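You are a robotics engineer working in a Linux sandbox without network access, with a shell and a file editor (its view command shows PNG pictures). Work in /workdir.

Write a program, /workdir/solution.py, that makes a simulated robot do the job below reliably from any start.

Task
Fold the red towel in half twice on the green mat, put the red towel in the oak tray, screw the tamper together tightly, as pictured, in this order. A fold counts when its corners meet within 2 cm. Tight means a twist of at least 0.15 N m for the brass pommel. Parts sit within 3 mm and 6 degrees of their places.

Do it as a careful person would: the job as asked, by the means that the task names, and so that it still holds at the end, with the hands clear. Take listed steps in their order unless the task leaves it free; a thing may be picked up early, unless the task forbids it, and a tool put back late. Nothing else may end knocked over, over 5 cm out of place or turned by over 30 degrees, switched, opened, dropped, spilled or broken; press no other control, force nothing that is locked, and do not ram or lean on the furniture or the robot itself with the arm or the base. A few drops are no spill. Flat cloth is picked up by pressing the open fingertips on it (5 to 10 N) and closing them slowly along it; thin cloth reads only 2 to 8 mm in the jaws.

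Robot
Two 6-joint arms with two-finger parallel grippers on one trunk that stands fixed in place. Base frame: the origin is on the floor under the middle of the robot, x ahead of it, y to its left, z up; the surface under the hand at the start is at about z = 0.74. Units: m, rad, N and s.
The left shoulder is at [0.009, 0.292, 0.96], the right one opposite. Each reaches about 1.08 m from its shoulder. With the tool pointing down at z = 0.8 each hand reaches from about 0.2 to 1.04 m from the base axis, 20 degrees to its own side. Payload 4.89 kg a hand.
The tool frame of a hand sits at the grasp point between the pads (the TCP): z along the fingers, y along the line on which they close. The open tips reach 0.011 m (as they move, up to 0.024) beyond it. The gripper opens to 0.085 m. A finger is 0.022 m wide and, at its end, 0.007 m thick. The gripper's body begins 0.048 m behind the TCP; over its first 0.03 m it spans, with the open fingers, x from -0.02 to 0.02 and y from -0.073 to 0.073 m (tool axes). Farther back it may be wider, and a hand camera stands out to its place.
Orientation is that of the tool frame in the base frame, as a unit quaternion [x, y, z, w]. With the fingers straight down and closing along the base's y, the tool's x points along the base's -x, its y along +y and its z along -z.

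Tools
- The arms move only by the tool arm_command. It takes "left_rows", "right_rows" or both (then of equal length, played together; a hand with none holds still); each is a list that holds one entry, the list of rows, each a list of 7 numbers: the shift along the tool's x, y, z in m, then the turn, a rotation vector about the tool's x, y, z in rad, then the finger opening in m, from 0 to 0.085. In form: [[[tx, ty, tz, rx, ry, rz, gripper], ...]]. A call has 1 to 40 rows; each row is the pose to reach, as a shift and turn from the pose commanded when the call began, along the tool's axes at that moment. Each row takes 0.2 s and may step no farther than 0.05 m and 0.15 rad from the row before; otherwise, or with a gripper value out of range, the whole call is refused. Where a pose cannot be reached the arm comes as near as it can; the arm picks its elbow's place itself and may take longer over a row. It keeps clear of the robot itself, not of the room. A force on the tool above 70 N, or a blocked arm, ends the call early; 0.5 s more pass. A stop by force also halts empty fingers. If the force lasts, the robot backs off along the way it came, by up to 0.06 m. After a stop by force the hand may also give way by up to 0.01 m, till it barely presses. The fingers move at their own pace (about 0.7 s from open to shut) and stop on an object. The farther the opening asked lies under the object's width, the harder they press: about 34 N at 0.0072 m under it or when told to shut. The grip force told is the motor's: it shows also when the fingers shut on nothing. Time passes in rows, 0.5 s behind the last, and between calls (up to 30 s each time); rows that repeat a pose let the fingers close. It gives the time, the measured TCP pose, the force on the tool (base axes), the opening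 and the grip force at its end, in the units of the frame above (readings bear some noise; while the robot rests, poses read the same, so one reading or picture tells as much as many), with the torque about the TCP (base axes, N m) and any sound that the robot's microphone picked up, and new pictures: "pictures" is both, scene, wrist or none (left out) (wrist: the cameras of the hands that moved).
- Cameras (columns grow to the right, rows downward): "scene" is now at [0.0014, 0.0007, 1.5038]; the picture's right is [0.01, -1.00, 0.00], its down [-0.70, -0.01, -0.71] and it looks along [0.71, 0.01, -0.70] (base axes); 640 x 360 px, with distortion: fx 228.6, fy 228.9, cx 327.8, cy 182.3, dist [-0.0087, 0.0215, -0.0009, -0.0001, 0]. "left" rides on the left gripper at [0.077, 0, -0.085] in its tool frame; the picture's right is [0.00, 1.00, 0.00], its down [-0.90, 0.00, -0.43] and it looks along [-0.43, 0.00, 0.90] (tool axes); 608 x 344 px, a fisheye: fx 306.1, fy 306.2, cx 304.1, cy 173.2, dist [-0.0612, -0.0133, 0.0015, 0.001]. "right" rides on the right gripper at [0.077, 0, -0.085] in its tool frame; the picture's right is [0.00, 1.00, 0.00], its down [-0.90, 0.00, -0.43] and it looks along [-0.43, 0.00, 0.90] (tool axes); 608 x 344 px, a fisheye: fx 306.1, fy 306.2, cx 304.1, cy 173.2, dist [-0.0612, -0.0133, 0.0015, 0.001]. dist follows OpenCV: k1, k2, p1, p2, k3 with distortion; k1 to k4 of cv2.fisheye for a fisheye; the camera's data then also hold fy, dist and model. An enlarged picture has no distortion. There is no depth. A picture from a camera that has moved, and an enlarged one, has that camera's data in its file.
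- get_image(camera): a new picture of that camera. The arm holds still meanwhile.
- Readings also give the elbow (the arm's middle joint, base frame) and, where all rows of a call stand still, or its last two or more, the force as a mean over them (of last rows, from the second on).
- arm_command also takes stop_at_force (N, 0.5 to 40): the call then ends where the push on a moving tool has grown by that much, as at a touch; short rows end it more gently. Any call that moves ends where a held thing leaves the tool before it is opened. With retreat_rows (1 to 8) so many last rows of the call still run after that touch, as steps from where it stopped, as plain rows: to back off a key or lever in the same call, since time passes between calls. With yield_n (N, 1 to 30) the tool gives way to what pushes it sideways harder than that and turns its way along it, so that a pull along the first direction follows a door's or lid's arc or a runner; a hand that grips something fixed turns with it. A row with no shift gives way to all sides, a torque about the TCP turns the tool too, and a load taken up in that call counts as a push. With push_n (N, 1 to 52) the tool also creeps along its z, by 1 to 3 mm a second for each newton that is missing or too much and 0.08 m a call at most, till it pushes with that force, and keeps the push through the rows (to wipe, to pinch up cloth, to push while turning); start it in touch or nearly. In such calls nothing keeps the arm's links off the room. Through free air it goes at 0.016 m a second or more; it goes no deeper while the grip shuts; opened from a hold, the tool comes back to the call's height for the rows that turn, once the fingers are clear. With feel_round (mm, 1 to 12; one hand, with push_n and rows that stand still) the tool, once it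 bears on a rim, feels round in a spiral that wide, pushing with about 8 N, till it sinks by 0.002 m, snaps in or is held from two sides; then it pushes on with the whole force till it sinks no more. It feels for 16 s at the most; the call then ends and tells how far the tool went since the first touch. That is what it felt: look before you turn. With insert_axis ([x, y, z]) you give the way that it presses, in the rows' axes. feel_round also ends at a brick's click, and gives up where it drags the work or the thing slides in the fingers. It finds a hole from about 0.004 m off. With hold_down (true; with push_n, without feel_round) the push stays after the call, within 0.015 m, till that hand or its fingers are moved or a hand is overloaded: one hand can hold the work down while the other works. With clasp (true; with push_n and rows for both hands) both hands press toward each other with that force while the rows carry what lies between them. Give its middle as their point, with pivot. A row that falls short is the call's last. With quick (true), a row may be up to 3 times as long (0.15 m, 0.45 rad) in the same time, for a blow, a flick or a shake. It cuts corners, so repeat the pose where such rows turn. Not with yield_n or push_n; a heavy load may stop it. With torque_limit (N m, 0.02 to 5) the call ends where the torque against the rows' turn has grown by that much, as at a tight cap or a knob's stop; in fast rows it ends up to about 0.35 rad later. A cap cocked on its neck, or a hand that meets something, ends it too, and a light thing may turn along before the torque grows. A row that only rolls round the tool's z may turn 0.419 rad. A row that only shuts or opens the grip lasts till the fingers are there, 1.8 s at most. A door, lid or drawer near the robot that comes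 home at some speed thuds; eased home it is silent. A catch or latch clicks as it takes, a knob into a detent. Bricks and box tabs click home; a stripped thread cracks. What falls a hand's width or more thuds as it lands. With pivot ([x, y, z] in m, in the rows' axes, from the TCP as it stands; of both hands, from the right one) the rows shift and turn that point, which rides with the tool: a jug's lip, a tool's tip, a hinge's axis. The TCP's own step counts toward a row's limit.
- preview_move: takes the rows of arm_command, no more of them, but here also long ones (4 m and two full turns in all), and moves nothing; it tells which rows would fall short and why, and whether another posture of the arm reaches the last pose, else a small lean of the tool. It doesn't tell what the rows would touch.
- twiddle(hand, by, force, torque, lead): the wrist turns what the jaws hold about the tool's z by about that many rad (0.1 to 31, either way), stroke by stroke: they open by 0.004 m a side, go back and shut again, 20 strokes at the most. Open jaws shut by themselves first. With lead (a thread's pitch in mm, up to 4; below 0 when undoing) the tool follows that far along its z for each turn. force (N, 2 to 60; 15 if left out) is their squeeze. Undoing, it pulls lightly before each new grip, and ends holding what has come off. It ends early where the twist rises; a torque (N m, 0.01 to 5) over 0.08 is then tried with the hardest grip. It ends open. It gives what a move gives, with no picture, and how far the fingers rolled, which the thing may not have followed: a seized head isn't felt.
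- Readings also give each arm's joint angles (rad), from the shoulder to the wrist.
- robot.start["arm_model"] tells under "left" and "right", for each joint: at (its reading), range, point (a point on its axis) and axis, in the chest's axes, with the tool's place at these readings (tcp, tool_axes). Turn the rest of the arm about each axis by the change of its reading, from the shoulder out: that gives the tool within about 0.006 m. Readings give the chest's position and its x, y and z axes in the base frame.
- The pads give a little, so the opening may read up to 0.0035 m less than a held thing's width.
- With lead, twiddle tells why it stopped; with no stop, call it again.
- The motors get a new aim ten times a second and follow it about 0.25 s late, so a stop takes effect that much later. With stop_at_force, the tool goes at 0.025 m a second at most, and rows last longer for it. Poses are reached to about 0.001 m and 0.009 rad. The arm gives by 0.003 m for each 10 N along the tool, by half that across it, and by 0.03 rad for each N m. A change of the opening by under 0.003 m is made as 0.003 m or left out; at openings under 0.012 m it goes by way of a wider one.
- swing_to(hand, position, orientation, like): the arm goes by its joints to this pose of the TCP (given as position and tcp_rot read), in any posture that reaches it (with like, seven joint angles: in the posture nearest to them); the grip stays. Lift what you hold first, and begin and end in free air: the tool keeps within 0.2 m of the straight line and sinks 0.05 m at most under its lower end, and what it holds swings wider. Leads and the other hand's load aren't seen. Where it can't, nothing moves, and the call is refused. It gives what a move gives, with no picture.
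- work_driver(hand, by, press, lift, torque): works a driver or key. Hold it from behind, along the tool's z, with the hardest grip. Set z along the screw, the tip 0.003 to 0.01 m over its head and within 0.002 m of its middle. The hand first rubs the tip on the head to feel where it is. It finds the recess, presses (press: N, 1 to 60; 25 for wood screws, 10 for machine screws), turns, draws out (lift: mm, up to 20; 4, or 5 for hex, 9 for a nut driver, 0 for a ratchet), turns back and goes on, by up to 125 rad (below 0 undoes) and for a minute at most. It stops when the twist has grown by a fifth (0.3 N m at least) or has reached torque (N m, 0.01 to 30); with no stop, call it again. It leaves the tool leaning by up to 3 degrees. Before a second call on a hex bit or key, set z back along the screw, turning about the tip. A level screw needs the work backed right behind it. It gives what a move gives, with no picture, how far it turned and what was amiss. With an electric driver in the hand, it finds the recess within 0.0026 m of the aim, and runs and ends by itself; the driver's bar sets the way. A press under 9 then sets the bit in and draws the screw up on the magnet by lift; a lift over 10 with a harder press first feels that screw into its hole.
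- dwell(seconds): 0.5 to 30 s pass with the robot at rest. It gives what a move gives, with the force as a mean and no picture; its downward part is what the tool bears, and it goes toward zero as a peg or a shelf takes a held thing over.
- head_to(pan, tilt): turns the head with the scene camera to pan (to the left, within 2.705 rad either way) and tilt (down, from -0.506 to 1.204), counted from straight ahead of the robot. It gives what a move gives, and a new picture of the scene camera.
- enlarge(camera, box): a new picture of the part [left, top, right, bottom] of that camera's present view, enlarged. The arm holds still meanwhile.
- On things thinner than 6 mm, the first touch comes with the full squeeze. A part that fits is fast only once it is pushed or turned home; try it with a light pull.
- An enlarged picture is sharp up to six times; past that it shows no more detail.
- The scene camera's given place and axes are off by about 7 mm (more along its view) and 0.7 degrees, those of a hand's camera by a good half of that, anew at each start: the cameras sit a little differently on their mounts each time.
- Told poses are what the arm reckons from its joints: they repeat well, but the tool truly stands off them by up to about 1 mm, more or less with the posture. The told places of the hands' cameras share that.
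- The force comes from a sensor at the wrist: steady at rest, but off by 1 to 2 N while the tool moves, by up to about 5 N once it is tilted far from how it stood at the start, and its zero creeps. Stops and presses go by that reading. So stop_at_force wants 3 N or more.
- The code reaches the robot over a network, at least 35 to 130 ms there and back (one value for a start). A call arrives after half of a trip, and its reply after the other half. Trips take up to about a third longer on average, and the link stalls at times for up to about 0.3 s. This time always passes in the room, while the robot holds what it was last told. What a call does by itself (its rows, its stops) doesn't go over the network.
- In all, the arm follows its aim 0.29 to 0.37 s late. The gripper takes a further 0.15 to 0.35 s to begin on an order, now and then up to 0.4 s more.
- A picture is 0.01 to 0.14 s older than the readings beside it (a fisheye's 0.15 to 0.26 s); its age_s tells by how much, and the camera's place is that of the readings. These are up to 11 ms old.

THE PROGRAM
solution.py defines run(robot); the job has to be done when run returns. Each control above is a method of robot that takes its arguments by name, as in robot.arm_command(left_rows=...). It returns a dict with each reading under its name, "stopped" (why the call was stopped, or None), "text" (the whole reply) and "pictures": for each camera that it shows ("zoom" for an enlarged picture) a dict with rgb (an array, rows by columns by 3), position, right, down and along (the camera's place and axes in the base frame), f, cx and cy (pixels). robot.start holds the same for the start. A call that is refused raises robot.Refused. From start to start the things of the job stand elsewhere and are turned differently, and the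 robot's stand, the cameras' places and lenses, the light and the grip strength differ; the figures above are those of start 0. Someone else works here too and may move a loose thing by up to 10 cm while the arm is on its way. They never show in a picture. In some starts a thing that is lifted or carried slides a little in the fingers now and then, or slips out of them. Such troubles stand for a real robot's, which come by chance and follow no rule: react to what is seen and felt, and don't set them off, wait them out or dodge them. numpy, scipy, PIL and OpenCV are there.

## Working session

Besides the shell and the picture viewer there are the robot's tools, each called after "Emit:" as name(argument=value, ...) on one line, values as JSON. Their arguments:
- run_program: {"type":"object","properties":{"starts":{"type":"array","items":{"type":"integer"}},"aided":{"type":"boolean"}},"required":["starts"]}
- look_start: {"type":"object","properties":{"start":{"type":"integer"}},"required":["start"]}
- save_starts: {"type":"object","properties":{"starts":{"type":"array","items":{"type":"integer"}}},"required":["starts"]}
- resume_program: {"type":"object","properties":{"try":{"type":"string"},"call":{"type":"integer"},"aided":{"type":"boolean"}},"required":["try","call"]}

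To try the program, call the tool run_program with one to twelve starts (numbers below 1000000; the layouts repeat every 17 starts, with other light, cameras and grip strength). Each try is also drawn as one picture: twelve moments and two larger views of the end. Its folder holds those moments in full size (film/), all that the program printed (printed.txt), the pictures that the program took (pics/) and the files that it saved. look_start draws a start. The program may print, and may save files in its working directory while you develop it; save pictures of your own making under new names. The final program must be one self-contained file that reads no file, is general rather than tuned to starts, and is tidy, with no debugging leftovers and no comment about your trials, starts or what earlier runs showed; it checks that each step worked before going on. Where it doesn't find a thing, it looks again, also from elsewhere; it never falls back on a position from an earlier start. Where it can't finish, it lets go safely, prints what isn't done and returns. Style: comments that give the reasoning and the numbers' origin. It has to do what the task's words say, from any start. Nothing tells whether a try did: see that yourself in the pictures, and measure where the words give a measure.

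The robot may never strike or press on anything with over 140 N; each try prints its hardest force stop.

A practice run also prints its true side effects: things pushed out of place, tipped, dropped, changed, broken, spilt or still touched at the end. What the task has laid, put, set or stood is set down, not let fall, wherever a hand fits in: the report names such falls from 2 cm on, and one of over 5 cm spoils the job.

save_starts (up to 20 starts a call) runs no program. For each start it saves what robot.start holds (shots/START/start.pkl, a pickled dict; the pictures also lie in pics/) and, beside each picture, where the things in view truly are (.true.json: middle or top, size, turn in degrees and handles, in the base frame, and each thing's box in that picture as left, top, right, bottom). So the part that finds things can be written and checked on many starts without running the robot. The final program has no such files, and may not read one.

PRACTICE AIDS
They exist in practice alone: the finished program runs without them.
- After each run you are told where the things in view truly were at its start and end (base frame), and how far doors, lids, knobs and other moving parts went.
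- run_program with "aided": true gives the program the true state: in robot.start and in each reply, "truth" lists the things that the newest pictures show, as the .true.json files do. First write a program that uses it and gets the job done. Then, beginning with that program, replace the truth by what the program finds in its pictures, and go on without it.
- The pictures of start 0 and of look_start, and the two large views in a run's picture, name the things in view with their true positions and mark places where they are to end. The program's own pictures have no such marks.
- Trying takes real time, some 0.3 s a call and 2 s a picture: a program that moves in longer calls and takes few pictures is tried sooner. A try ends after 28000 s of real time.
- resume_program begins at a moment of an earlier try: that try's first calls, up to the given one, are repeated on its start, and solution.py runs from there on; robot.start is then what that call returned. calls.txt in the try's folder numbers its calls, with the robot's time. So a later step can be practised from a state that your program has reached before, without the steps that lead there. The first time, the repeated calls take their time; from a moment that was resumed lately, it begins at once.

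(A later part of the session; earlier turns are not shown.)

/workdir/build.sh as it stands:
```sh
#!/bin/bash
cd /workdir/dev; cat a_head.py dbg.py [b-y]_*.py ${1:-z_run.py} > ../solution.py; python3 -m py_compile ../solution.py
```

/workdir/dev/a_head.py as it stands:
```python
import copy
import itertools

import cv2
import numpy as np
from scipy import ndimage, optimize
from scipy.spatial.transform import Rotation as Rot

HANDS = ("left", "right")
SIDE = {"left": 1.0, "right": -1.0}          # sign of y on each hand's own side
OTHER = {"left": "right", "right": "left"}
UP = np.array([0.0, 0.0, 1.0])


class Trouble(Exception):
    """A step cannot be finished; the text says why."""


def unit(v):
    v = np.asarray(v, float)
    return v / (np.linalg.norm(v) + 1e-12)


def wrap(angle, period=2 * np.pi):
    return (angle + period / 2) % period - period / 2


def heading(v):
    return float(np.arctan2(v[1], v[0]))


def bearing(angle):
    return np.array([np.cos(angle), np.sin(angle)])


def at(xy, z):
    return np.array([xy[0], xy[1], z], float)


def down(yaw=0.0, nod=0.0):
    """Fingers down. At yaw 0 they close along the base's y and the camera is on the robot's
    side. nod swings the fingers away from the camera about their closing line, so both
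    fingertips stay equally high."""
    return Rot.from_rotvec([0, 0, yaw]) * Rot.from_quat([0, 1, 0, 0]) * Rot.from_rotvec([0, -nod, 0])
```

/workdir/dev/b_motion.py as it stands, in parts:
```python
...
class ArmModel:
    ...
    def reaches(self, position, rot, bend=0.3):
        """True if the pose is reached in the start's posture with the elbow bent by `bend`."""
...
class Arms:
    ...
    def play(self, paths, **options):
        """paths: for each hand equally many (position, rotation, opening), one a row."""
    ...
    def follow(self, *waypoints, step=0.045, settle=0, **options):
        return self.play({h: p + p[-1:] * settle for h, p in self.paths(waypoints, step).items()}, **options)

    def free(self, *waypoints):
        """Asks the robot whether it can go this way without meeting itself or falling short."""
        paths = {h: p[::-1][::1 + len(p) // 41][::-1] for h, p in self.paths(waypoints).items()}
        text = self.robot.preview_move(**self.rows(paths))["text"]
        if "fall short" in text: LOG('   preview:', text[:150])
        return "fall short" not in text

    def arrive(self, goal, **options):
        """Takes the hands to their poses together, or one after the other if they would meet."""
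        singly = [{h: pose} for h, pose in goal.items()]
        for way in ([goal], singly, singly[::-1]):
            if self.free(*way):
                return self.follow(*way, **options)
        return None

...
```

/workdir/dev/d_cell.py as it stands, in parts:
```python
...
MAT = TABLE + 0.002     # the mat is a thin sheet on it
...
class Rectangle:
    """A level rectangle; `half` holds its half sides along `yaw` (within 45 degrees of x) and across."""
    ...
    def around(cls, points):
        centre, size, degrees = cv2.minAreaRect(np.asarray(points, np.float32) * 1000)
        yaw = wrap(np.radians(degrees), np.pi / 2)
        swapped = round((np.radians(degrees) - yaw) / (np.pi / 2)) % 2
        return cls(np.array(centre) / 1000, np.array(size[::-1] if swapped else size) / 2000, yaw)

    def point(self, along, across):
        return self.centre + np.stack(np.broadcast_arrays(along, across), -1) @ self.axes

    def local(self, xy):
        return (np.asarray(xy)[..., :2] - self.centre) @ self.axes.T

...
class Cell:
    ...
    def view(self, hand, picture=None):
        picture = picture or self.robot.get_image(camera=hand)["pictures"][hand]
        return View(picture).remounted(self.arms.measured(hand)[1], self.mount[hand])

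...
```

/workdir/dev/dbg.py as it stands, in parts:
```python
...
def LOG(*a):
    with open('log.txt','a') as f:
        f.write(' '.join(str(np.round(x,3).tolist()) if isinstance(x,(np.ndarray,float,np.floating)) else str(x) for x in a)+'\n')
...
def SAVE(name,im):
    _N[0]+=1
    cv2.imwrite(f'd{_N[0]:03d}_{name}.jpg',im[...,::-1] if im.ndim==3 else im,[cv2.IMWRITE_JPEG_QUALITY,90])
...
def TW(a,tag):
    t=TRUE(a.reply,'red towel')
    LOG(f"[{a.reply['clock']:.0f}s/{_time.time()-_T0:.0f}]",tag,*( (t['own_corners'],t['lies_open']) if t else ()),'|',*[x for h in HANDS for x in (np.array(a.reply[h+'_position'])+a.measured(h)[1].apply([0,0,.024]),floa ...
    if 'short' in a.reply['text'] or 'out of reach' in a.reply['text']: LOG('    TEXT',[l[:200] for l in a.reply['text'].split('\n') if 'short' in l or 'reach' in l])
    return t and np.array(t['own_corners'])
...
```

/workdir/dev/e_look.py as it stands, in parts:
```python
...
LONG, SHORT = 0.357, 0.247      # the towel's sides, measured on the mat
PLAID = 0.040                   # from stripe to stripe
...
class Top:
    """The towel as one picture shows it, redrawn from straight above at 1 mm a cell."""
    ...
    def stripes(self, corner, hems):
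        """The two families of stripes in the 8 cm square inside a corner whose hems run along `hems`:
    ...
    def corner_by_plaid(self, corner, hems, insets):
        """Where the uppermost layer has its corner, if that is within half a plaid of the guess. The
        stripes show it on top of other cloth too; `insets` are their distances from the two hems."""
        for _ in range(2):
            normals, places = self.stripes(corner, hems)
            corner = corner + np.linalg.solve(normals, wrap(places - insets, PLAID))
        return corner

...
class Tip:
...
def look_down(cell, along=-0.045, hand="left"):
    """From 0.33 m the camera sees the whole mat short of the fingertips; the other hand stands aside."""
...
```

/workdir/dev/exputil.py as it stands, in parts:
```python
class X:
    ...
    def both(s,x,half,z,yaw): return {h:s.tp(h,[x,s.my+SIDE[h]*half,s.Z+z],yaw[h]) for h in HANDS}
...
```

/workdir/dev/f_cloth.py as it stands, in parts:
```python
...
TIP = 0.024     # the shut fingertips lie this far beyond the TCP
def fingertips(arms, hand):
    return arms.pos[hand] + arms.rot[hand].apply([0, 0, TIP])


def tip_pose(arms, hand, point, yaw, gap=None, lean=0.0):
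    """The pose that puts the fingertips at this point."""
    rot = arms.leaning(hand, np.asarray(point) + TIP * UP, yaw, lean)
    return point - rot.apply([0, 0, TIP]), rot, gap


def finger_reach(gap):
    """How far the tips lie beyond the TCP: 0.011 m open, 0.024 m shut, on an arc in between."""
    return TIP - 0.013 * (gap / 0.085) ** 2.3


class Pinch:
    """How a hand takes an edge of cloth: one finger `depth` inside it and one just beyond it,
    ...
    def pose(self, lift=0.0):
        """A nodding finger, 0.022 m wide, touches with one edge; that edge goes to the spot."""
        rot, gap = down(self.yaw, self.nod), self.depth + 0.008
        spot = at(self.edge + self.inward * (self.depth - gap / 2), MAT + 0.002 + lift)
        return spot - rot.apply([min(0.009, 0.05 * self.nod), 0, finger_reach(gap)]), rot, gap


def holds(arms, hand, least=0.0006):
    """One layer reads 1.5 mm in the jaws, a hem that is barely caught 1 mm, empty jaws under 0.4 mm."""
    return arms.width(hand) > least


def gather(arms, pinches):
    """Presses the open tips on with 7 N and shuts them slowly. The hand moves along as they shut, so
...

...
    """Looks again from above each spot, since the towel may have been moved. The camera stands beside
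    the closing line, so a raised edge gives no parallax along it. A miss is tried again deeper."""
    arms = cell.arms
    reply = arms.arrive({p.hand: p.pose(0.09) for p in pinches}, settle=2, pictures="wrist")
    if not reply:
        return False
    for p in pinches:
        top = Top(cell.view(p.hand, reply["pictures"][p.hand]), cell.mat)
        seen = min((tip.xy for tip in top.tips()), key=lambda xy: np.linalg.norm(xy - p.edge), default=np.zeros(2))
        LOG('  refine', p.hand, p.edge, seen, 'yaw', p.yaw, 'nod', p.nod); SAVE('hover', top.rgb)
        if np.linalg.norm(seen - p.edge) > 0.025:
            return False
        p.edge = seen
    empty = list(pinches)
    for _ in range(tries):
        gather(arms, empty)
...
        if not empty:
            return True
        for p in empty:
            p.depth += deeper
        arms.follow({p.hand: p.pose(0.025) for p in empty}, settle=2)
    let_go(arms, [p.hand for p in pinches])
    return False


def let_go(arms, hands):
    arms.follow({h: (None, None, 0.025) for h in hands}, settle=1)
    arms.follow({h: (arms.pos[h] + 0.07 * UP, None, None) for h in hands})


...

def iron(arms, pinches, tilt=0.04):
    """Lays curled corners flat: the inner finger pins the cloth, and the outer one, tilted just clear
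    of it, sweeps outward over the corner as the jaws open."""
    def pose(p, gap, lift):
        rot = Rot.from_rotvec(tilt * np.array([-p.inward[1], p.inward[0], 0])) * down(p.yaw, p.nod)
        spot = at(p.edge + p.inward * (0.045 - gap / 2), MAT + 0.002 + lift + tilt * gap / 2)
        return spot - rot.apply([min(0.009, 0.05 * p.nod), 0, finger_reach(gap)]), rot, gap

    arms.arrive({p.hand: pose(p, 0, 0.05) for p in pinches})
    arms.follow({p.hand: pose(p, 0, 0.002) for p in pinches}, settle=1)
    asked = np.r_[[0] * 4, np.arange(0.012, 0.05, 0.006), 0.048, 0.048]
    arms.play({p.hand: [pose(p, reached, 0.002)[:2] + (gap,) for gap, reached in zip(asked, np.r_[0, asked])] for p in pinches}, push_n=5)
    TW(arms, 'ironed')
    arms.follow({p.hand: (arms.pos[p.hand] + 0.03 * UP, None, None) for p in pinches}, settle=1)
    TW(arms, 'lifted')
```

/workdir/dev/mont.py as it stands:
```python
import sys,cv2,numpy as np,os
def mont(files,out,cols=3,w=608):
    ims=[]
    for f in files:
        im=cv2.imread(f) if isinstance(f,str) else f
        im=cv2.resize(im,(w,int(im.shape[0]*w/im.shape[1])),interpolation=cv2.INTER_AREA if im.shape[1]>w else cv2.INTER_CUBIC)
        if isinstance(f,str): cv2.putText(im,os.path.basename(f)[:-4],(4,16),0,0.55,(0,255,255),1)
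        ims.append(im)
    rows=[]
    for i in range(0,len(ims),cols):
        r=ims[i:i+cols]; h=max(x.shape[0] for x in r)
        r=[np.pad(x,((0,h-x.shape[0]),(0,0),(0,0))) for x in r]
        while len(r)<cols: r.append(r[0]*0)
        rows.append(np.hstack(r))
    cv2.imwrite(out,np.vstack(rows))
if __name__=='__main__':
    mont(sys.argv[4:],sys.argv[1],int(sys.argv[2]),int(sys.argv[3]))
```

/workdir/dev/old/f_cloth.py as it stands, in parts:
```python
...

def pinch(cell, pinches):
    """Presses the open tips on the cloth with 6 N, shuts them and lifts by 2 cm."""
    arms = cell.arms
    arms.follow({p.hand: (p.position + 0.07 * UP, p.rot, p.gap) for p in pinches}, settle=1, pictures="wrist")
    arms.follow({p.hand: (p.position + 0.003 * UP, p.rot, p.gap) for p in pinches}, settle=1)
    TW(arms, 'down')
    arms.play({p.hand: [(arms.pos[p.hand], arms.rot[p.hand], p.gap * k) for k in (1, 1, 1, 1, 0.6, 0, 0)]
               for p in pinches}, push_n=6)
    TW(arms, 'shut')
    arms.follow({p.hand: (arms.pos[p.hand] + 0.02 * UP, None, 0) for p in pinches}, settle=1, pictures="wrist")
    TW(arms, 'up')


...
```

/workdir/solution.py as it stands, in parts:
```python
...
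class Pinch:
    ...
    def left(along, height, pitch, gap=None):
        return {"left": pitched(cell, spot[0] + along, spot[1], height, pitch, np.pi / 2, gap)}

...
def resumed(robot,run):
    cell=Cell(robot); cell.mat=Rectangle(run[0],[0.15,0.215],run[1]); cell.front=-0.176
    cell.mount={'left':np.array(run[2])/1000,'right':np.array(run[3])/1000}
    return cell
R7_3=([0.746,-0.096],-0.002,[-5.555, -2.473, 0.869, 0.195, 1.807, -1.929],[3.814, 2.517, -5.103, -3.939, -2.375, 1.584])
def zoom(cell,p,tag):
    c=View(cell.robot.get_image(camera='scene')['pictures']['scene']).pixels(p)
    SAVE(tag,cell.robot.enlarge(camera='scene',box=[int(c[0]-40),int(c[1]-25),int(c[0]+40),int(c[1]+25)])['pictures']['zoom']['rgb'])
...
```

View /tmp/m.png

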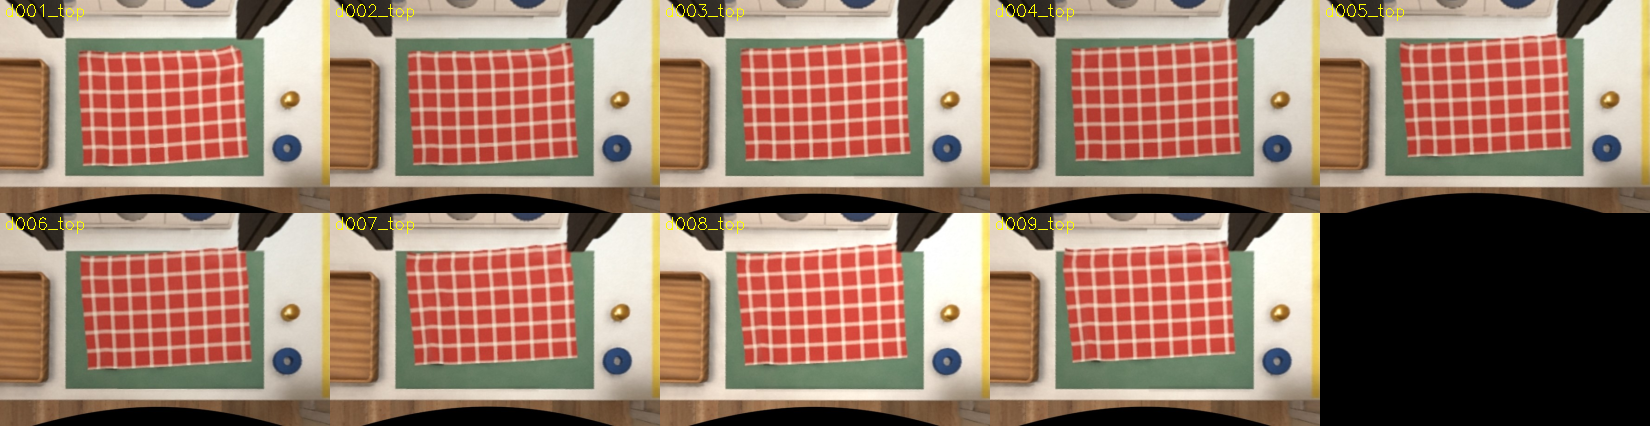

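```bash
cd /workdir/dev; python3 - <<'E'
s=open('f_cloth.py').read()
s=s.replace("asked = np.r_[[0] * 4, np.arange(0.012, 0.05, 0.006), 0.048, 0.048]","asked = np.r_[[0] * 4, np.arange(0.012, 0.061, 0.008), 0.06, 0.06]")
s=s.replace("tilt=0.04):","tilt=0.03):")
s=s.replace('''def let_go(arms, hands):''','''def carry(arms, *waypoints, **options):
    """Moves hands that hold cloth, and checks that they still do."""
    reply = arms.follow(*waypoints, **options)
    if reply["stopped"] or not all(holds(arms, h) for h in waypoints[0]):
        TW(arms, 'SLIP')
        raise Mishap("the towel slipped out of the fingers")
    return reply


def let_go(arms, hands):''')
open('f_cloth.py','w').write(s)
s=open('a_head.py').read()
s=s.replace('''def unit(v):''','''class Mishap(Trouble):
    """An attempt went wrong in a way that a fresh attempt can mend."""


def unit(v):''')
open('a_head.py','w').write(s)
E
cat > g_fold.py <<'E'


# ---------------------------------------------------------------------------- folding
#
# A pinch from above takes one layer only. So the first fold ends with the two left corners standing
# out over the table's edge, where a hand can take both by their faces for the second fold.

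OVERHANG = 0.027    # enough for a bite of 2 cm, too little to hang down
SKEW = 0.18         # the towel lies turned by this much, which keeps the rest of it on the mat
NEAR, FAR = -1, 1


class Sheet:
    """The towel's four-cornered silhouette. Corners are keyed by (NEAR or FAR, hand), and lie where
    straight lines through the outline, 3 to 9 cm from the corner, meet."""

    def __init__(self, top):
        outline = top.outline()
        self.top, self.box, self.corners, self.blunt = top, Rectangle.around(outline), {}, {}
        for key in itertools.product((NEAR, FAR), HANDS):
            signs = np.array([key[0], SIDE[key[1]]])
            inside, lines = self.box.half - self.box.local(outline) * signs, []
            for axis in (0, 1):
                hem = inside[(np.abs(inside[:, 1 - axis] - 0.06) < 0.03) & (inside[:, axis] < 0.04)]
                lines.append(np.polyfit(hem[:, 1 - axis], hem[:, axis], 1) if len(hem) > 20 else np.zeros(2))
            meet = np.linalg.solve([[1, -lines[0][0]], [-lines[1][0], 1]], [lines[0][1], lines[1][1]])
            self.corners[key] = self.box.point(*((self.box.half - meet) * signs))
            self.blunt[key] = np.linalg.norm(outline - self.corners[key], axis=1).min()
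        LOG('  sheet', self.box.half * 2, self.box.yaw, *[x for k in self.corners for x in (self.corners[k], int(self.blunt[k] * 1000))])

    def hems(self, end, hand):
        """From that corner along the short hem and along the long one."""
        return self.box.axes * [[-end], [-SIDE[hand]]]

    def pinches(self, arms, end, depth):
        return [Pinch(arms, h, Tip(self.corners[end, h], unit(self.hems(end, h).sum(0))), SIDE[h] * self.box.axes[1], depth)
                for h in HANDS]

    def insets(self):
        """For each corner of the open towel, how far its hems are from their first stripes: 1 or 8 mm
        for a long hem, 14 or 23 mm for a short one. A hem's two ends are averaged."""
        usual = np.array([0.004, 0.019])
        seen = {key: usual + wrap(self.top.stripes(xy, self.hems(*key))[1] - usual, PLAID) for key, xy in self.corners.items()}
        return {(end, h): np.clip([np.mean([seen[end, o][0] for o in HANDS]), np.mean([seen[o, h][1] for o in (NEAR, FAR)])],
                                  usual - 0.005, usual + 0.005) for end, h in seen}


def held_at(point, rot, gap=None):
    return np.asarray(point) - rot.apply([0, 0, TIP]), rot, gap


def pitched(yaw, pitch, roll):
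    """Fingers pointing toward `yaw` and `pitch` below level. At a roll of +-90 degrees they are one above
    the other, with the camera to their right or left."""
    return Rot.from_rotvec(yaw * UP) * Rot.from_rotvec([0, pitch - np.pi / 2, 0]) * down(roll)


def flattest(arms, poses):
    """The least pitch at which the wrists can take these poses."""
    for pitch in np.arange(0.45, 1.0, 0.05):
        if all(arms.model[h].reaches(*pose[:2]) for both in poses(pitch) for h, pose in both.items()):
            break
    return pitch


def slide(cell, moves):
    """Presses shut fingertips on the cloth and draws its uppermost layer along: {hand: (spot, shift)}."""
    arms = cell.arms

    def hands(k, height):
        return {h: tip_pose(arms, h, at(spot + k * shift, MAT + height), cell.mat.yaw - SIDE[h] * np.pi / 2, 0)
                for h, (spot, shift) in moves.items()}

    arms.arrive(hands(0, 0.05))
    arms.follow(hands(0, 0.005), settle=1)
    paths = arms.paths([hands(1, 0.005)], 0.008)
    arms.play({h: [hands(0, 0.005)[h]] * 4 + path + path[-1:] for h, path in paths.items()}, push_n=5)
    TW(arms, 'slid')
    arms.follow({h: (arms.pos[h] + 0.05 * UP, None, None) for h in moves})


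def spot_inside(cell, corner, hems, shift):
    """A place to press on near this corner that stays on the table while it is shifted."""
    spot = corner + np.array([0.04, 0.033]) @ hems
    return spot + hems[0] * max(0, cell.front + 0.012 - cell.mat.local([spot, spot + shift])[:, 0].min())


def draw_to_edge(cell, sheet, insets):
    """Slides the open towel until its near left corner overhangs."""
    goal = {"left": cell.mat.point(cell.front - OVERHANG, 0.165)}
    goal["right"] = goal["left"] - LONG * bearing(cell.mat.yaw + SKEW + np.pi / 2)
    for _ in range(4):
        near = {h: sheet.top.corner_by_plaid(sheet.corners[NEAR, h], sheet.hems(NEAR, h), insets[NEAR, h]) for h in HANDS}
        shift = {h: goal[h] - near[h] for h in HANDS}
        LOG('  near', near['left'], near['right'])
        if abs(shift["left"] @ cell.mat.axes[0]) < 0.006 and max(map(np.linalg.norm, shift.values())) < 0.025:
            return sheet
        slide(cell, {h: (spot_inside(cell, near[h], sheet.hems(NEAR, h), shift[h]), shift[h]) for h in HANDS})
        sheet = Sheet(look_down(cell, -0.1))
    raise Mishap("the towel does not follow to the table's edge")


def fold_lengthwise(cell, sheet, insets):
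    """Brings the far corners onto the near ones. Returns where those lie."""
    arms, pinches = cell.arms, sheet.pinches(cell.arms, FAR, 0.035)
    iron(arms, pinches)
    if not pinch(cell, pinches):
        raise Mishap("the towel's far corners were not caught")
    ends = np.array([fingertips(arms, h)[:2] for h in HANDS])
    start, half = ends.mean(0), np.linalg.norm(ends[0] - ends[1]) / 2
    near = {h: sheet.corners[NEAR, h] for h in HANDS}

    def hands(k, height, pitch, gap=None):
        """k runs from 0 at the start to 1 at the end, where the corners stand 27 mm beyond the fingertips."""
        yaw = heading(near["left"] - near["right"]) - np.pi / 2
        middle = start + k * ((near["left"] + near["right"]) / 2 + 0.027 * bearing(yaw) - start)
        return {h: held_at(at(middle + SIDE[h] * half * bearing(yaw + np.pi / 2), MAT + height),
                           pitched(yaw, pitch, -SIDE[h] * np.pi / 2), gap) for h in HANDS}

    carry(arms, hands(0.12, 0.045, 1.57), hands(0.3, 0.075, 1.57), step=0.03)
    half = LONG / 2
    reply = arms.follow(hands(0.3, 0.075, 1.57), step=0.004, stop_at_force=3, pictures="wrist")
    TW(arms, 'taut')
    half = np.linalg.norm(fingertips(arms, "left") - fingertips(arms, "right")) / 2 - 0.001
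    for h in HANDS:     # the pinch may have drawn the towel along by a few millimetres
        top = Top(cell.view(h, reply["pictures"][h]), cell.mat)
        near[h] = top.corner_by_plaid(near[h], sheet.hems(NEAR, h), insets[NEAR, h])
        SAVE('arch', top.rgb)
    low = flattest(arms, lambda pitch: [hands(1, 0.012, pitch), hands(1.17, 0.02, pitch)])
    LOG('  half', half, 'near', near['left'], near['right'], 'pitch', low)
    carry(arms, hands(0.5, 0.085, 1.35), hands(0.72, 0.07, 1.0), hands(0.9, 0.035, low + 0.15), hands(1, 0.012, low), step=0.03, settle=1)
    TW(arms, 'fold1')
    arms.follow(hands(1, 0.018, low, 0.02), settle=1)
    arms.follow(hands(1.17, 0.022, low), hands(1.17, 0.1, low + 0.3), step=0.02)
    return near


def match_corners(cell, below, insets):
    """Nudges the upper layer until its corners lie on those below. Returns the strip and the corners' means."""
    for tries_left in (2, 1, 0):
        strip, above = Sheet(look_down(cell, -0.1)), {}
        for h in HANDS:
            hems = strip.hems(NEAR, h)
            # The upper layer is as much shorter as the lower one is longer; the crease takes up 4 mm.
            guess = below[h] + hems[0] * (2 * (strip.corners[FAR, h] - below[h]) @ hems[0] + 0.004 - SHORT)
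            above[h] = strip.top.corner_by_plaid(guess, hems, insets[FAR, h])
            LOG('  above', h, 'guess', guess, above[h], 'below', below[h])
        if strip.top.area > 0.62 * LONG * SHORT or strip.box.half[1] < 0.46 * LONG:
            break
        shift = {h: below[h] - above[h] for h in HANDS}
        if max(map(np.linalg.norm, shift.values())) < (0.006 if tries_left else 0.01):
            return strip, {h: (below[h] + above[h]) / 2 for h in HANDS}
        if tries_left:      # the corner follows the fingertip by about nine tenths
            slide(cell, {h: (spot_inside(cell, above[h], strip.hems(NEAR, h), shift[h]), shift[h] / 0.9) for h in HANDS})
    raise Mishap("the corners of the first fold do not meet")


def clamp(cell, corner, yaw):
    """The left hand takes the overhanging corners by their faces: the lower finger goes in beneath them,
    rises along the table's edge to scoop up what droops, and the upper one shuts down on it."""
    arms, mat = cell.arms, cell.mat
    across = mat.local(corner)[1] - 0.013

    def hand(back, height, pitch, gap):
        rot = pitched(yaw, pitch, np.pi / 2)
        lower_tip = rot.apply([0, gap / 2, finger_reach(gap)]) if rot.apply([0, 1, 0])[2] < 0 else rot.apply([0, -gap / 2, finger_reach(gap)])
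        return {"left": (at(mat.point(cell.front - 0.006 - back, across), MAT + height) - lower_tip, rot, gap)}

    low = flattest(arms, lambda pitch: [hand(0.05, -0.035, pitch, 0.07), hand(0, 0, pitch, 0)])
    arms.arrive(hand(0.06, 0.05, low + 0.2, 0.07))
    arms.follow(hand(0.055, -0.035, low, 0.07), hand(0, -0.035, low, 0.07), hand(0, -0.004, low, 0.07), step=0.025, pictures="wrist")
    TW(arms, 'in')
    gaps = np.array([0.055, 0.04, 0.025, 0.012, 0, 0, 0])
    arms.play({"left": [hand(0, 0, low, reached)["left"][:2] + (gap,) for gap, reached in zip(gaps, np.r_[0.07, gaps])]})
    TW(arms, 'shut')
    if not holds(arms, "left", 0.0019):     # two layers read 2.4 mm
        raise Mishap("the two left corners were not both caught")
    return low


def fold_across(cell, strip, pairs):
    """The left hand turns the corners over while the right one carries the crease's end."""
    arms, yaw, axes = cell.arms, heading(pairs["left"] - pairs["right"]) - np.pi / 2, strip.box.axes
    low = clamp(cell, pairs["left"], yaw)
    crease = Pinch(arms, "right", Tip(strip.corners[FAR, "left"] - 0.016 * axes[1], -axes[0]), -axes[1], 0.036)
    LOG('  crease', crease.yaw, crease.nod)
    if not (arms.arrive({"right": crease.pose(0.06)}) and catch(arms, [crease])):
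        raise Mishap("the crease was not caught")
    start = {h: fingertips(arms, h)[:2] for h in HANDS}
    mirror = axes.T @ np.diag([1, -1]) @ axes
    goal = {"left": pairs["right"] + mirror @ (start["left"] - pairs["left"]),
            "right": strip.corners[FAR, "right"] + mirror @ (start["right"] - strip.corners[FAR, "left"]) + 0.012 * axes[0]}

    def hands(k, height, turn, gap=None, back=0.0):
        spot = {h: start[h] + k * (goal[h] - start[h]) for h in HANDS}
        return {"left": held_at(at(spot["left"] - back * axes[0], MAT + height), pitched(yaw, 0.6, np.pi / 2 - turn * np.pi), gap),
                "right": tip_pose(arms, "right", at(spot["right"] - back * axes[1], MAT + height + 0.004), crease.yaw, gap)}

    path = [hands(*stage) for stage in ((0.04, 0.05, 0.15), (0.2, 0.11, 0.3), (0.5, 0.14, 0.5), (0.75, 0.11, 0.7), (0.93, 0.05, 0.87), (1, 0.018, 1))]
    LOG('  free', arms.free(*path))
    carry(arms, *path, step=0.03, settle=1, pictures="wrist")
    TW(arms, 'fold2')
    arms.follow(hands(1, 0.022, 1, 0.02), settle=1)
    arms.follow(hands(1, 0.026, 1, back=0.035), hands(1, 0.1, 1, back=0.035), step=0.02)
    TW(arms, 'free')
E
python3 - <<'E'
s=open('/workdir/dev/f_cloth.py').read()
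old=s[s.index("    empty = list(pinches)\n"):s.index("def carry(")]
new='''    return catch(arms, pinches)


def catch(arms, pinches):
    """A miss, or a hem barely caught, is tried again a little deeper."""
    empty = list(pinches)
    for _ in range(4):
        gather(arms, empty)
        empty = [p for p in empty if not holds(arms, p.hand, 0.00135)]
        if not empty:
            return True
        for p in empty:
            p.depth += 0.004
        arms.follow({p.hand: p.pose(0.025) for p in empty}, settle=2)
    let_go(arms, [p.hand for p in pinches])
    return False


'''
s=s.replace(old,new).replace("def pinch(cell, pinches, deeper=0.003, tries=4):","def pinch(cell, pinches):").replace(" A miss is tried again deeper.\"\"\"\n    arms = cell.arms\n    reply = arms.arrive","\"\"\"\n    arms = cell.arms\n    reply = arms.arrive")
open('/workdir/dev/f_cloth.py','w').write(s)
E
cat > exp4.txt <<'E'
def run(robot):
    cell=resumed(robot,R7_3); arms=cell.arms
    sheet=Sheet(look_down(cell,-0.08)); insets=sheet.insets(); LOG(insets)
    sheet=draw_to_edge(cell,sheet,insets)
    below=fold_lengthwise(cell,sheet,insets)
    strip,pairs=match_corners(cell,below,insets)
    zoom(cell,at(strip.box.centre,MAT),'z')
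    fold_across(cell,strip,pairs)
    packet=Sheet(look_down(cell,-0.1))
    zoom(cell,at(packet.box.centre,MAT),'z')
E
cat x_common.txt exp4.txt > zz.txt; cd ..; ./build.sh zz.txt
```

```text
(no output)
```

Emit:
resume_program(try="runs/007_start3", call=28, aided=true)

```text
start 3: the program crashed; ended at 161 s after 61 calls; force stops 0; side effects: none; picture: runs/036_start3/film.png
truly, at the start (base frame, m): red towel middle [0.783, -0.088, 0.763], its own corners [[0.728, -0.098, 0.743], [0.813, -0.185, 0.749], [0.817, -0.104, 0.795], [0.804, 0.027, 0.743]], 25% lying open; green mat top [0.745, -0.095, 0.742], turned -90.0 degrees; towel tray top [0.723, 0.239, 0.746], turned -91.0 degrees; tamping disc middle [1.057, -0.33, 0.777], turned -48.0 degrees; blue levelling collar middle [0.655, -0.357, 0.745], turned 100.0 degrees; walnut tamper grip middle [0.827, -0.474, 0.758], turned -178.0 degrees; brass pommel middle [0.758, -0.362, 0.749], turned -57.0 degrees; new seal middle [0.675, -0.503, 0.745], turned -90.0 degrees; brass crown disc middle [0.655, -0.581, 0.745], turned -90.0 degrees; knurled nut middle [0.655, -0.653, 0.748], turned -90.0 degrees; cracked seal middle [0.76, -0.503, 0.745], turned -90.0 degrees; oak tray middle [0.723, 0.239, 0.754], turned -91.0 degrees; yellow tray middle [0.72, -0.76, 0.751], turned -90.0 degrees
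truly, at the end (base frame, m): red towel middle [0.634, -0.12, 0.747], its own corners [[0.617, 0.056, 0.745], [0.557, -0.287, 0.735], [0.635, -0.297, 0.743], [0.576, 0.053, 0.741]], 47% lying open; green mat top [0.745, -0.095, 0.742], turned -90.0 degrees; towel tray top [0.723, 0.239, 0.746], turned -91.0 degrees; tamping disc middle [1.057, -0.33, 0.777], turned -48.0 degrees; blue levelling collar middle [0.655, -0.357, 0.745], turned 100.0 degrees; walnut tamper grip middle [0.827, -0.474, 0.758], turned -178.0 degrees; brass pommel middle [0.758, -0.362, 0.749], turned -57.0 degrees; new seal middle [0.675, -0.503, 0.745], turned -90.0 degrees; cracked seal middle [0.76, -0.503, 0.745], turned -90.0 degrees; brass crown disc middle [0.655, -0.581, 0.745], turned -90.0 degrees; knurled nut middle [0.655, -0.653, 0.748], turned -90.0 degrees; yellow tray middle [0.72, -0.76, 0.751], turned -90.0 degrees; leaflet middle [1.009, -0.67, 0.873], turned -90.0 degrees
Traceback (most recent call last):
  File "solution.py", line 1052, in run
    strip,pairs=match_corners(cell,below,insets)
                ~~~~~~~~~~~~~^^^^^^^^^^^^^^^^^^^
  File "solution.py", line 975, in match_corners
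    raise Mishap("the corners of the first fold do not meet")
<run_path>.Mishap: the corners of the first fold do not meet
```

```bash
cd /workdir/runs/036_start3; cut -c1-200 log.txt | grep -v '^box\|down'; cat printed.txt | tail -5; python3 ../../dev/mont.py /tmp/m.png 4 400 d*top.jpg d*arch.jpg d*z.jpg
```

```text
[68s/3] look [[0.857, 0.084, 0.757], [0.862, -0.245, 0.754], [0.636, -0.275, 0.743], [0.617, 0.081, 0.743]] 0.97 | [0.666, -0.075, 1.048] 84.8 [0.685, -0.386, 0.938] 39.6  
  sheet [0.255, 0.361] 0.047 [0.619, 0.08] 0 [0.637, -0.277] 2 [0.87, 0.093] 5 [0.88, -0.263] 2
{(-1, 'left'): array([0.00100454, 0.02241794]), (-1, 'right'): array([0.00100454, 0.01789936]), (1, 'left'): array([0.00756069, 0.02241794]), (1, 'right'): array([0.00756069, 0.01789936])}
  near [0.619, 0.08] [0.637, -0.277]
[76s/13] slid [[0.796, 0.103, 0.746], [0.84, -0.234, 0.755], [0.612, -0.281, 0.743], [0.554, 0.064, 0.739]] 1.0 | [0.585, 0.039, 0.741] 0.0 [0.647, -0.247, 0.744] 0.0  
[80s/17] look [[0.796, 0.103, 0.744], [0.84, -0.234, 0.755], [0.612, -0.281, 0.743], [0.555, 0.064, 0.736]] 1.0 | [0.646, -0.077, 1.046] 85.2 [0.685, -0.386, 0.939] 39.9  
  sheet [0.252, 0.363] 0.147 [0.562, 0.063] 0 [0.612, -0.284] 3 [0.8, 0.108] 4 [0.861, -0.25] 11
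  near [0.554, 0.064] [0.612, -0.283]
[87s/23] slid [[0.792, 0.103, 0.744], [0.837, -0.232, 0.755], [0.61, -0.28, 0.743], [0.551, 0.068, 0.734]] 1.0 | [0.588, 0.042, 0.743] 0.0 [0.643, -0.244, 0.743] 0.0  
[92s/28] look [[0.792, 0.103, 0.744], [0.837, -0.232, 0.755], [0.609, -0.28, 0.743], [0.552, 0.067, 0.732]] 1.0 | [0.647, -0.077, 1.048] 84.8 [0.685, -0.386, 0.939] 39.9  
  sheet [0.253, 0.362] 0.147 [0.559, 0.065] 1 [0.61, -0.284] 3 [0.796, 0.108] 4 [0.858, -0.248] 11
  near [0.55, 0.066] [0.609, -0.283]
[98s/35] slid [[0.792, 0.104, 0.744], [0.836, -0.232, 0.755], [0.609, -0.28, 0.743], [0.551, 0.068, 0.733]] 1.0 | [0.589, 0.042, 0.743] 0.0 [0.642, -0.244, 0.744] 0.0  
[102s/41] look [[0.792, 0.104, 0.744], [0.837, -0.232, 0.755], [0.609, -0.28, 0.743], [0.552, 0.067, 0.732]] 1.0 | [0.646, -0.077, 1.047] 85.2 [0.686, -0.385, 0.938] 39.9  
  sheet [0.253, 0.362] 0.148 [0.558, 0.066] 1 [0.61, -0.284] 2 [0.795, 0.106] 4 [0.858, -0.248] 11
  near [0.549, 0.066] [0.608, -0.283]
[113s/79] ironed [[0.797, 0.093, 0.745], [0.869, -0.248, 0.755], [0.632, -0.295, 0.743], [0.56, 0.051, 0.74]] 0.99 | [0.786, 0.093, 0.739] 61.2 [0.846, -0.24, 0.739] 60.9  
[114s/83] lifted [[0.797, 0.093, 0.745], [0.869, -0.248, 0.755], [0.632, -0.295, 0.743], [0.56, 0.051, 0.74]] 0.99 | [0.786, 0.093, 0.767] 60.4 [0.846, -0.241, 0.766] 60.0  
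  refine left [0.795, 0.106] [0.799, 0.094] yaw -0.638 nod 0.0
  refine right [0.858, -0.248] [0.88, -0.251] yaw 0.933 nod 0.0
[121s/103] shut [[0.78, 0.07, 0.748], [0.851, -0.236, 0.759], [0.636, -0.297, 0.743], [0.56, 0.049, 0.74]] 0.97 | [0.781, 0.07, 0.744] 2.0 [0.854, -0.232, 0.744] 2.0  
[122s/109] up [[0.777, 0.068, 0.759], [0.849, -0.235, 0.77], [0.636, -0.297, 0.743], [0.56, 0.049, 0.74]] 0.96 | [0.778, 0.068, 0.755] 2.0 [0.852, -0.231, 0.755] 2.0  
[126s/129] taut [[0.73, 0.078, 0.825], [0.779, -0.255, 0.832], [0.635, -0.297, 0.743], [0.564, 0.051, 0.741]] 0.7 | [0.731, 0.074, 0.817] 2.0 [0.779, -0.251, 0.817] 2.0 STOP stopped in row 5 (right ha
  half 0.163 near [0.562, 0.051] [0.586, -0.27] pitch 0.45
[129s/143] fold1 [[0.58, 0.058, 0.758], [0.598, -0.275, 0.765], [0.635, -0.297, 0.743], [0.565, 0.051, 0.741]] 0.4 | [0.588, 0.055, 0.755] 2.0 [0.612, -0.27, 0.758] 2.0  
[137s/154] look [[0.558, 0.053, 0.738], [0.561, -0.288, 0.734], [0.635, -0.297, 0.743], [0.565, 0.051, 0.741]] 0.52 | [0.646, -0.076, 1.048] 85.2 [0.686, -0.386, 0.938] 39.9  
  sheet [0.15, 0.368] 0.107 [0.604, 0.058] 0 [0.567, -0.284] 2 [0.658, 0.069] 2 [0.712, -0.294] 7
  above left guess [0.513, 0.046] [0.512, 0.035] below [0.562, 0.051]
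  above right guess [0.589, -0.27] [0.584, -0.263] below [0.586, -0.27]
[144s/165] slid [[0.612, 0.07, 0.75], [0.556, -0.273, 0.725], [0.635, -0.297, 0.743], [0.569, 0.051, 0.741]] 0.48 | [0.636, 0.027, 0.744] 0.0 [0.623, -0.233, 0.744] 0.0  
[149s/172] look [[0.615, 0.072, 0.743], [0.555, -0.271, 0.727], [0.635, -0.297, 0.743], [0.569, 0.051, 0.741]] 0.49 | [0.646, -0.077, 1.048] 85.2 [0.685, -0.386, 0.939] 39.9  
  sheet [0.151, 0.372] 0.099 [0.531, 0.011] 51 [0.561, -0.265] 2 [0.672, 0.086] 14 [0.712, -0.296] 11
  above left guess [0.545, 0.049] [0.528, 0.032] below [0.562, 0.051]
  above right guess [0.588, -0.27] [0.583, -0.252] below [0.586, -0.27]
[156s/183] slid [[0.633, 0.052, 0.762], [0.556, -0.289, 0.733], [0.635, -0.297, 0.743], [0.575, 0.053, 0.741]] 0.45 | [0.62, 0.025, 0.743] 0.0 [0.623, -0.234, 0.744] 0.0  
[160s/189] look [[0.617, 0.056, 0.745], [0.557, -0.287, 0.735], [0.635, -0.297, 0.743], [0.576, 0.053, 0.741]] 0.47 | [0.647, -0.076, 1.047] 85.2 [0.685, -0.386, 0.939] 39.9  
  sheet [0.156, 0.36] 0.132 [0.527, -0.063] 59 [0.556, -0.284] 5 [0.666, 0.084] 23 [0.714, -0.29] 3
  above left guess [0.534, 0.047] [0.536, 0.044] below [0.562, 0.051]
  above right guess [0.592, -0.27] [0.587, -0.265] below [0.586, -0.27]
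    strip,pairs=match_corners(cell,below,insets)
                ~~~~~~~~~~~~~^^^^^^^^^^^^^^^^^^^
  File "solution.py", line 975, in match_corners
    raise Mishap("the corners of the first fold do not meet")
<run_path>.Mishap: the corners of the first fold do not meet[ WARN:0@0.028] global loadsave.cpp:275 findDecoder imread_('d*z.jpg'): can't open/read file: check file path/integrity
Traceback (most recent call last):
  File "/workdir/runs/036_start3/../../dev/mont.py", line 17, in <module>
    mont(sys.argv[4:],sys.argv[1],int(sys.argv[2]),int(sys.argv[3]))
    ~~~~^^^^^^^^^^^^^^^^^^^^^^^^^^^^^^^^^^^^^^^^^^^^^^^^^^^^^^^^^^^^
  File "/workdir/runs/036_start3/../../dev/mont.py", line 6, in mont
    im=cv2.resize(im,(w,int(im.shape[0]*w/im.shape[1])),interpolation=cv2.INTER_AREA if im.shape[1]>w else cv2.INTER_CUBIC)
                            ^^^^^^^^
AttributeError: 'NoneType' object has no attribute 'shape'
```

View /tmp/m.png

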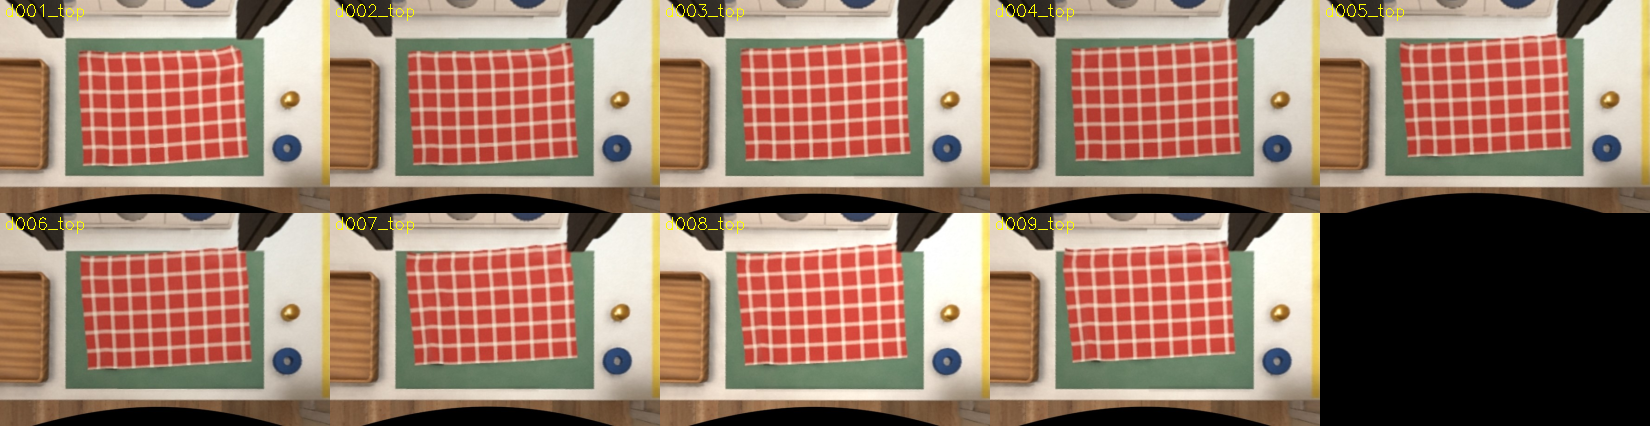

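```bash
cd /workdir; cat dev/mont.py; python3 - <<'E'
s=open('/workdir/dev/mont.py').read()
s=s.replace("mont(sys.argv[4:],","import os; mont([f for f in sys.argv[4:] if os.path.exists(f)],")
open('/workdir/dev/mont.py','w').write(s)
E
cd runs/036_start3; python3 ../../dev/mont.py /tmp/m.png 3 500 d004*top.jpg d*arch.jpg d009*top.jpg d01*top.jpg
```

```text
import sys,cv2,numpy as np,os
def mont(files,out,cols=3,w=608):
    ims=[]
    for f in files:
        im=cv2.imread(f) if isinstance(f,str) else f
        im=cv2.resize(im,(w,int(im.shape[0]*w/im.shape[1])),interpolation=cv2.INTER_AREA if im.shape[1]>w else cv2.INTER_CUBIC)
        if isinstance(f,str): cv2.putText(im,os.path.basename(f)[:-4],(4,16),0,0.55,(0,255,255),1)
        ims.append(im)
    rows=[]
    for i in range(0,len(ims),cols):
        r=ims[i:i+cols]; h=max(x.shape[0] for x in r)
        r=[np.pad(x,((0,h-x.shape[0]),(0,0),(0,0))) for x in r]
        while len(r)<cols: r.append(r[0]*0)
        rows.append(np.hstack(r))
    cv2.imwrite(out,np.vstack(rows))
if __name__=='__main__':
    mont(sys.argv[4:],sys.argv[1],int(sys.argv[2]),int(sys.argv[3]))
```

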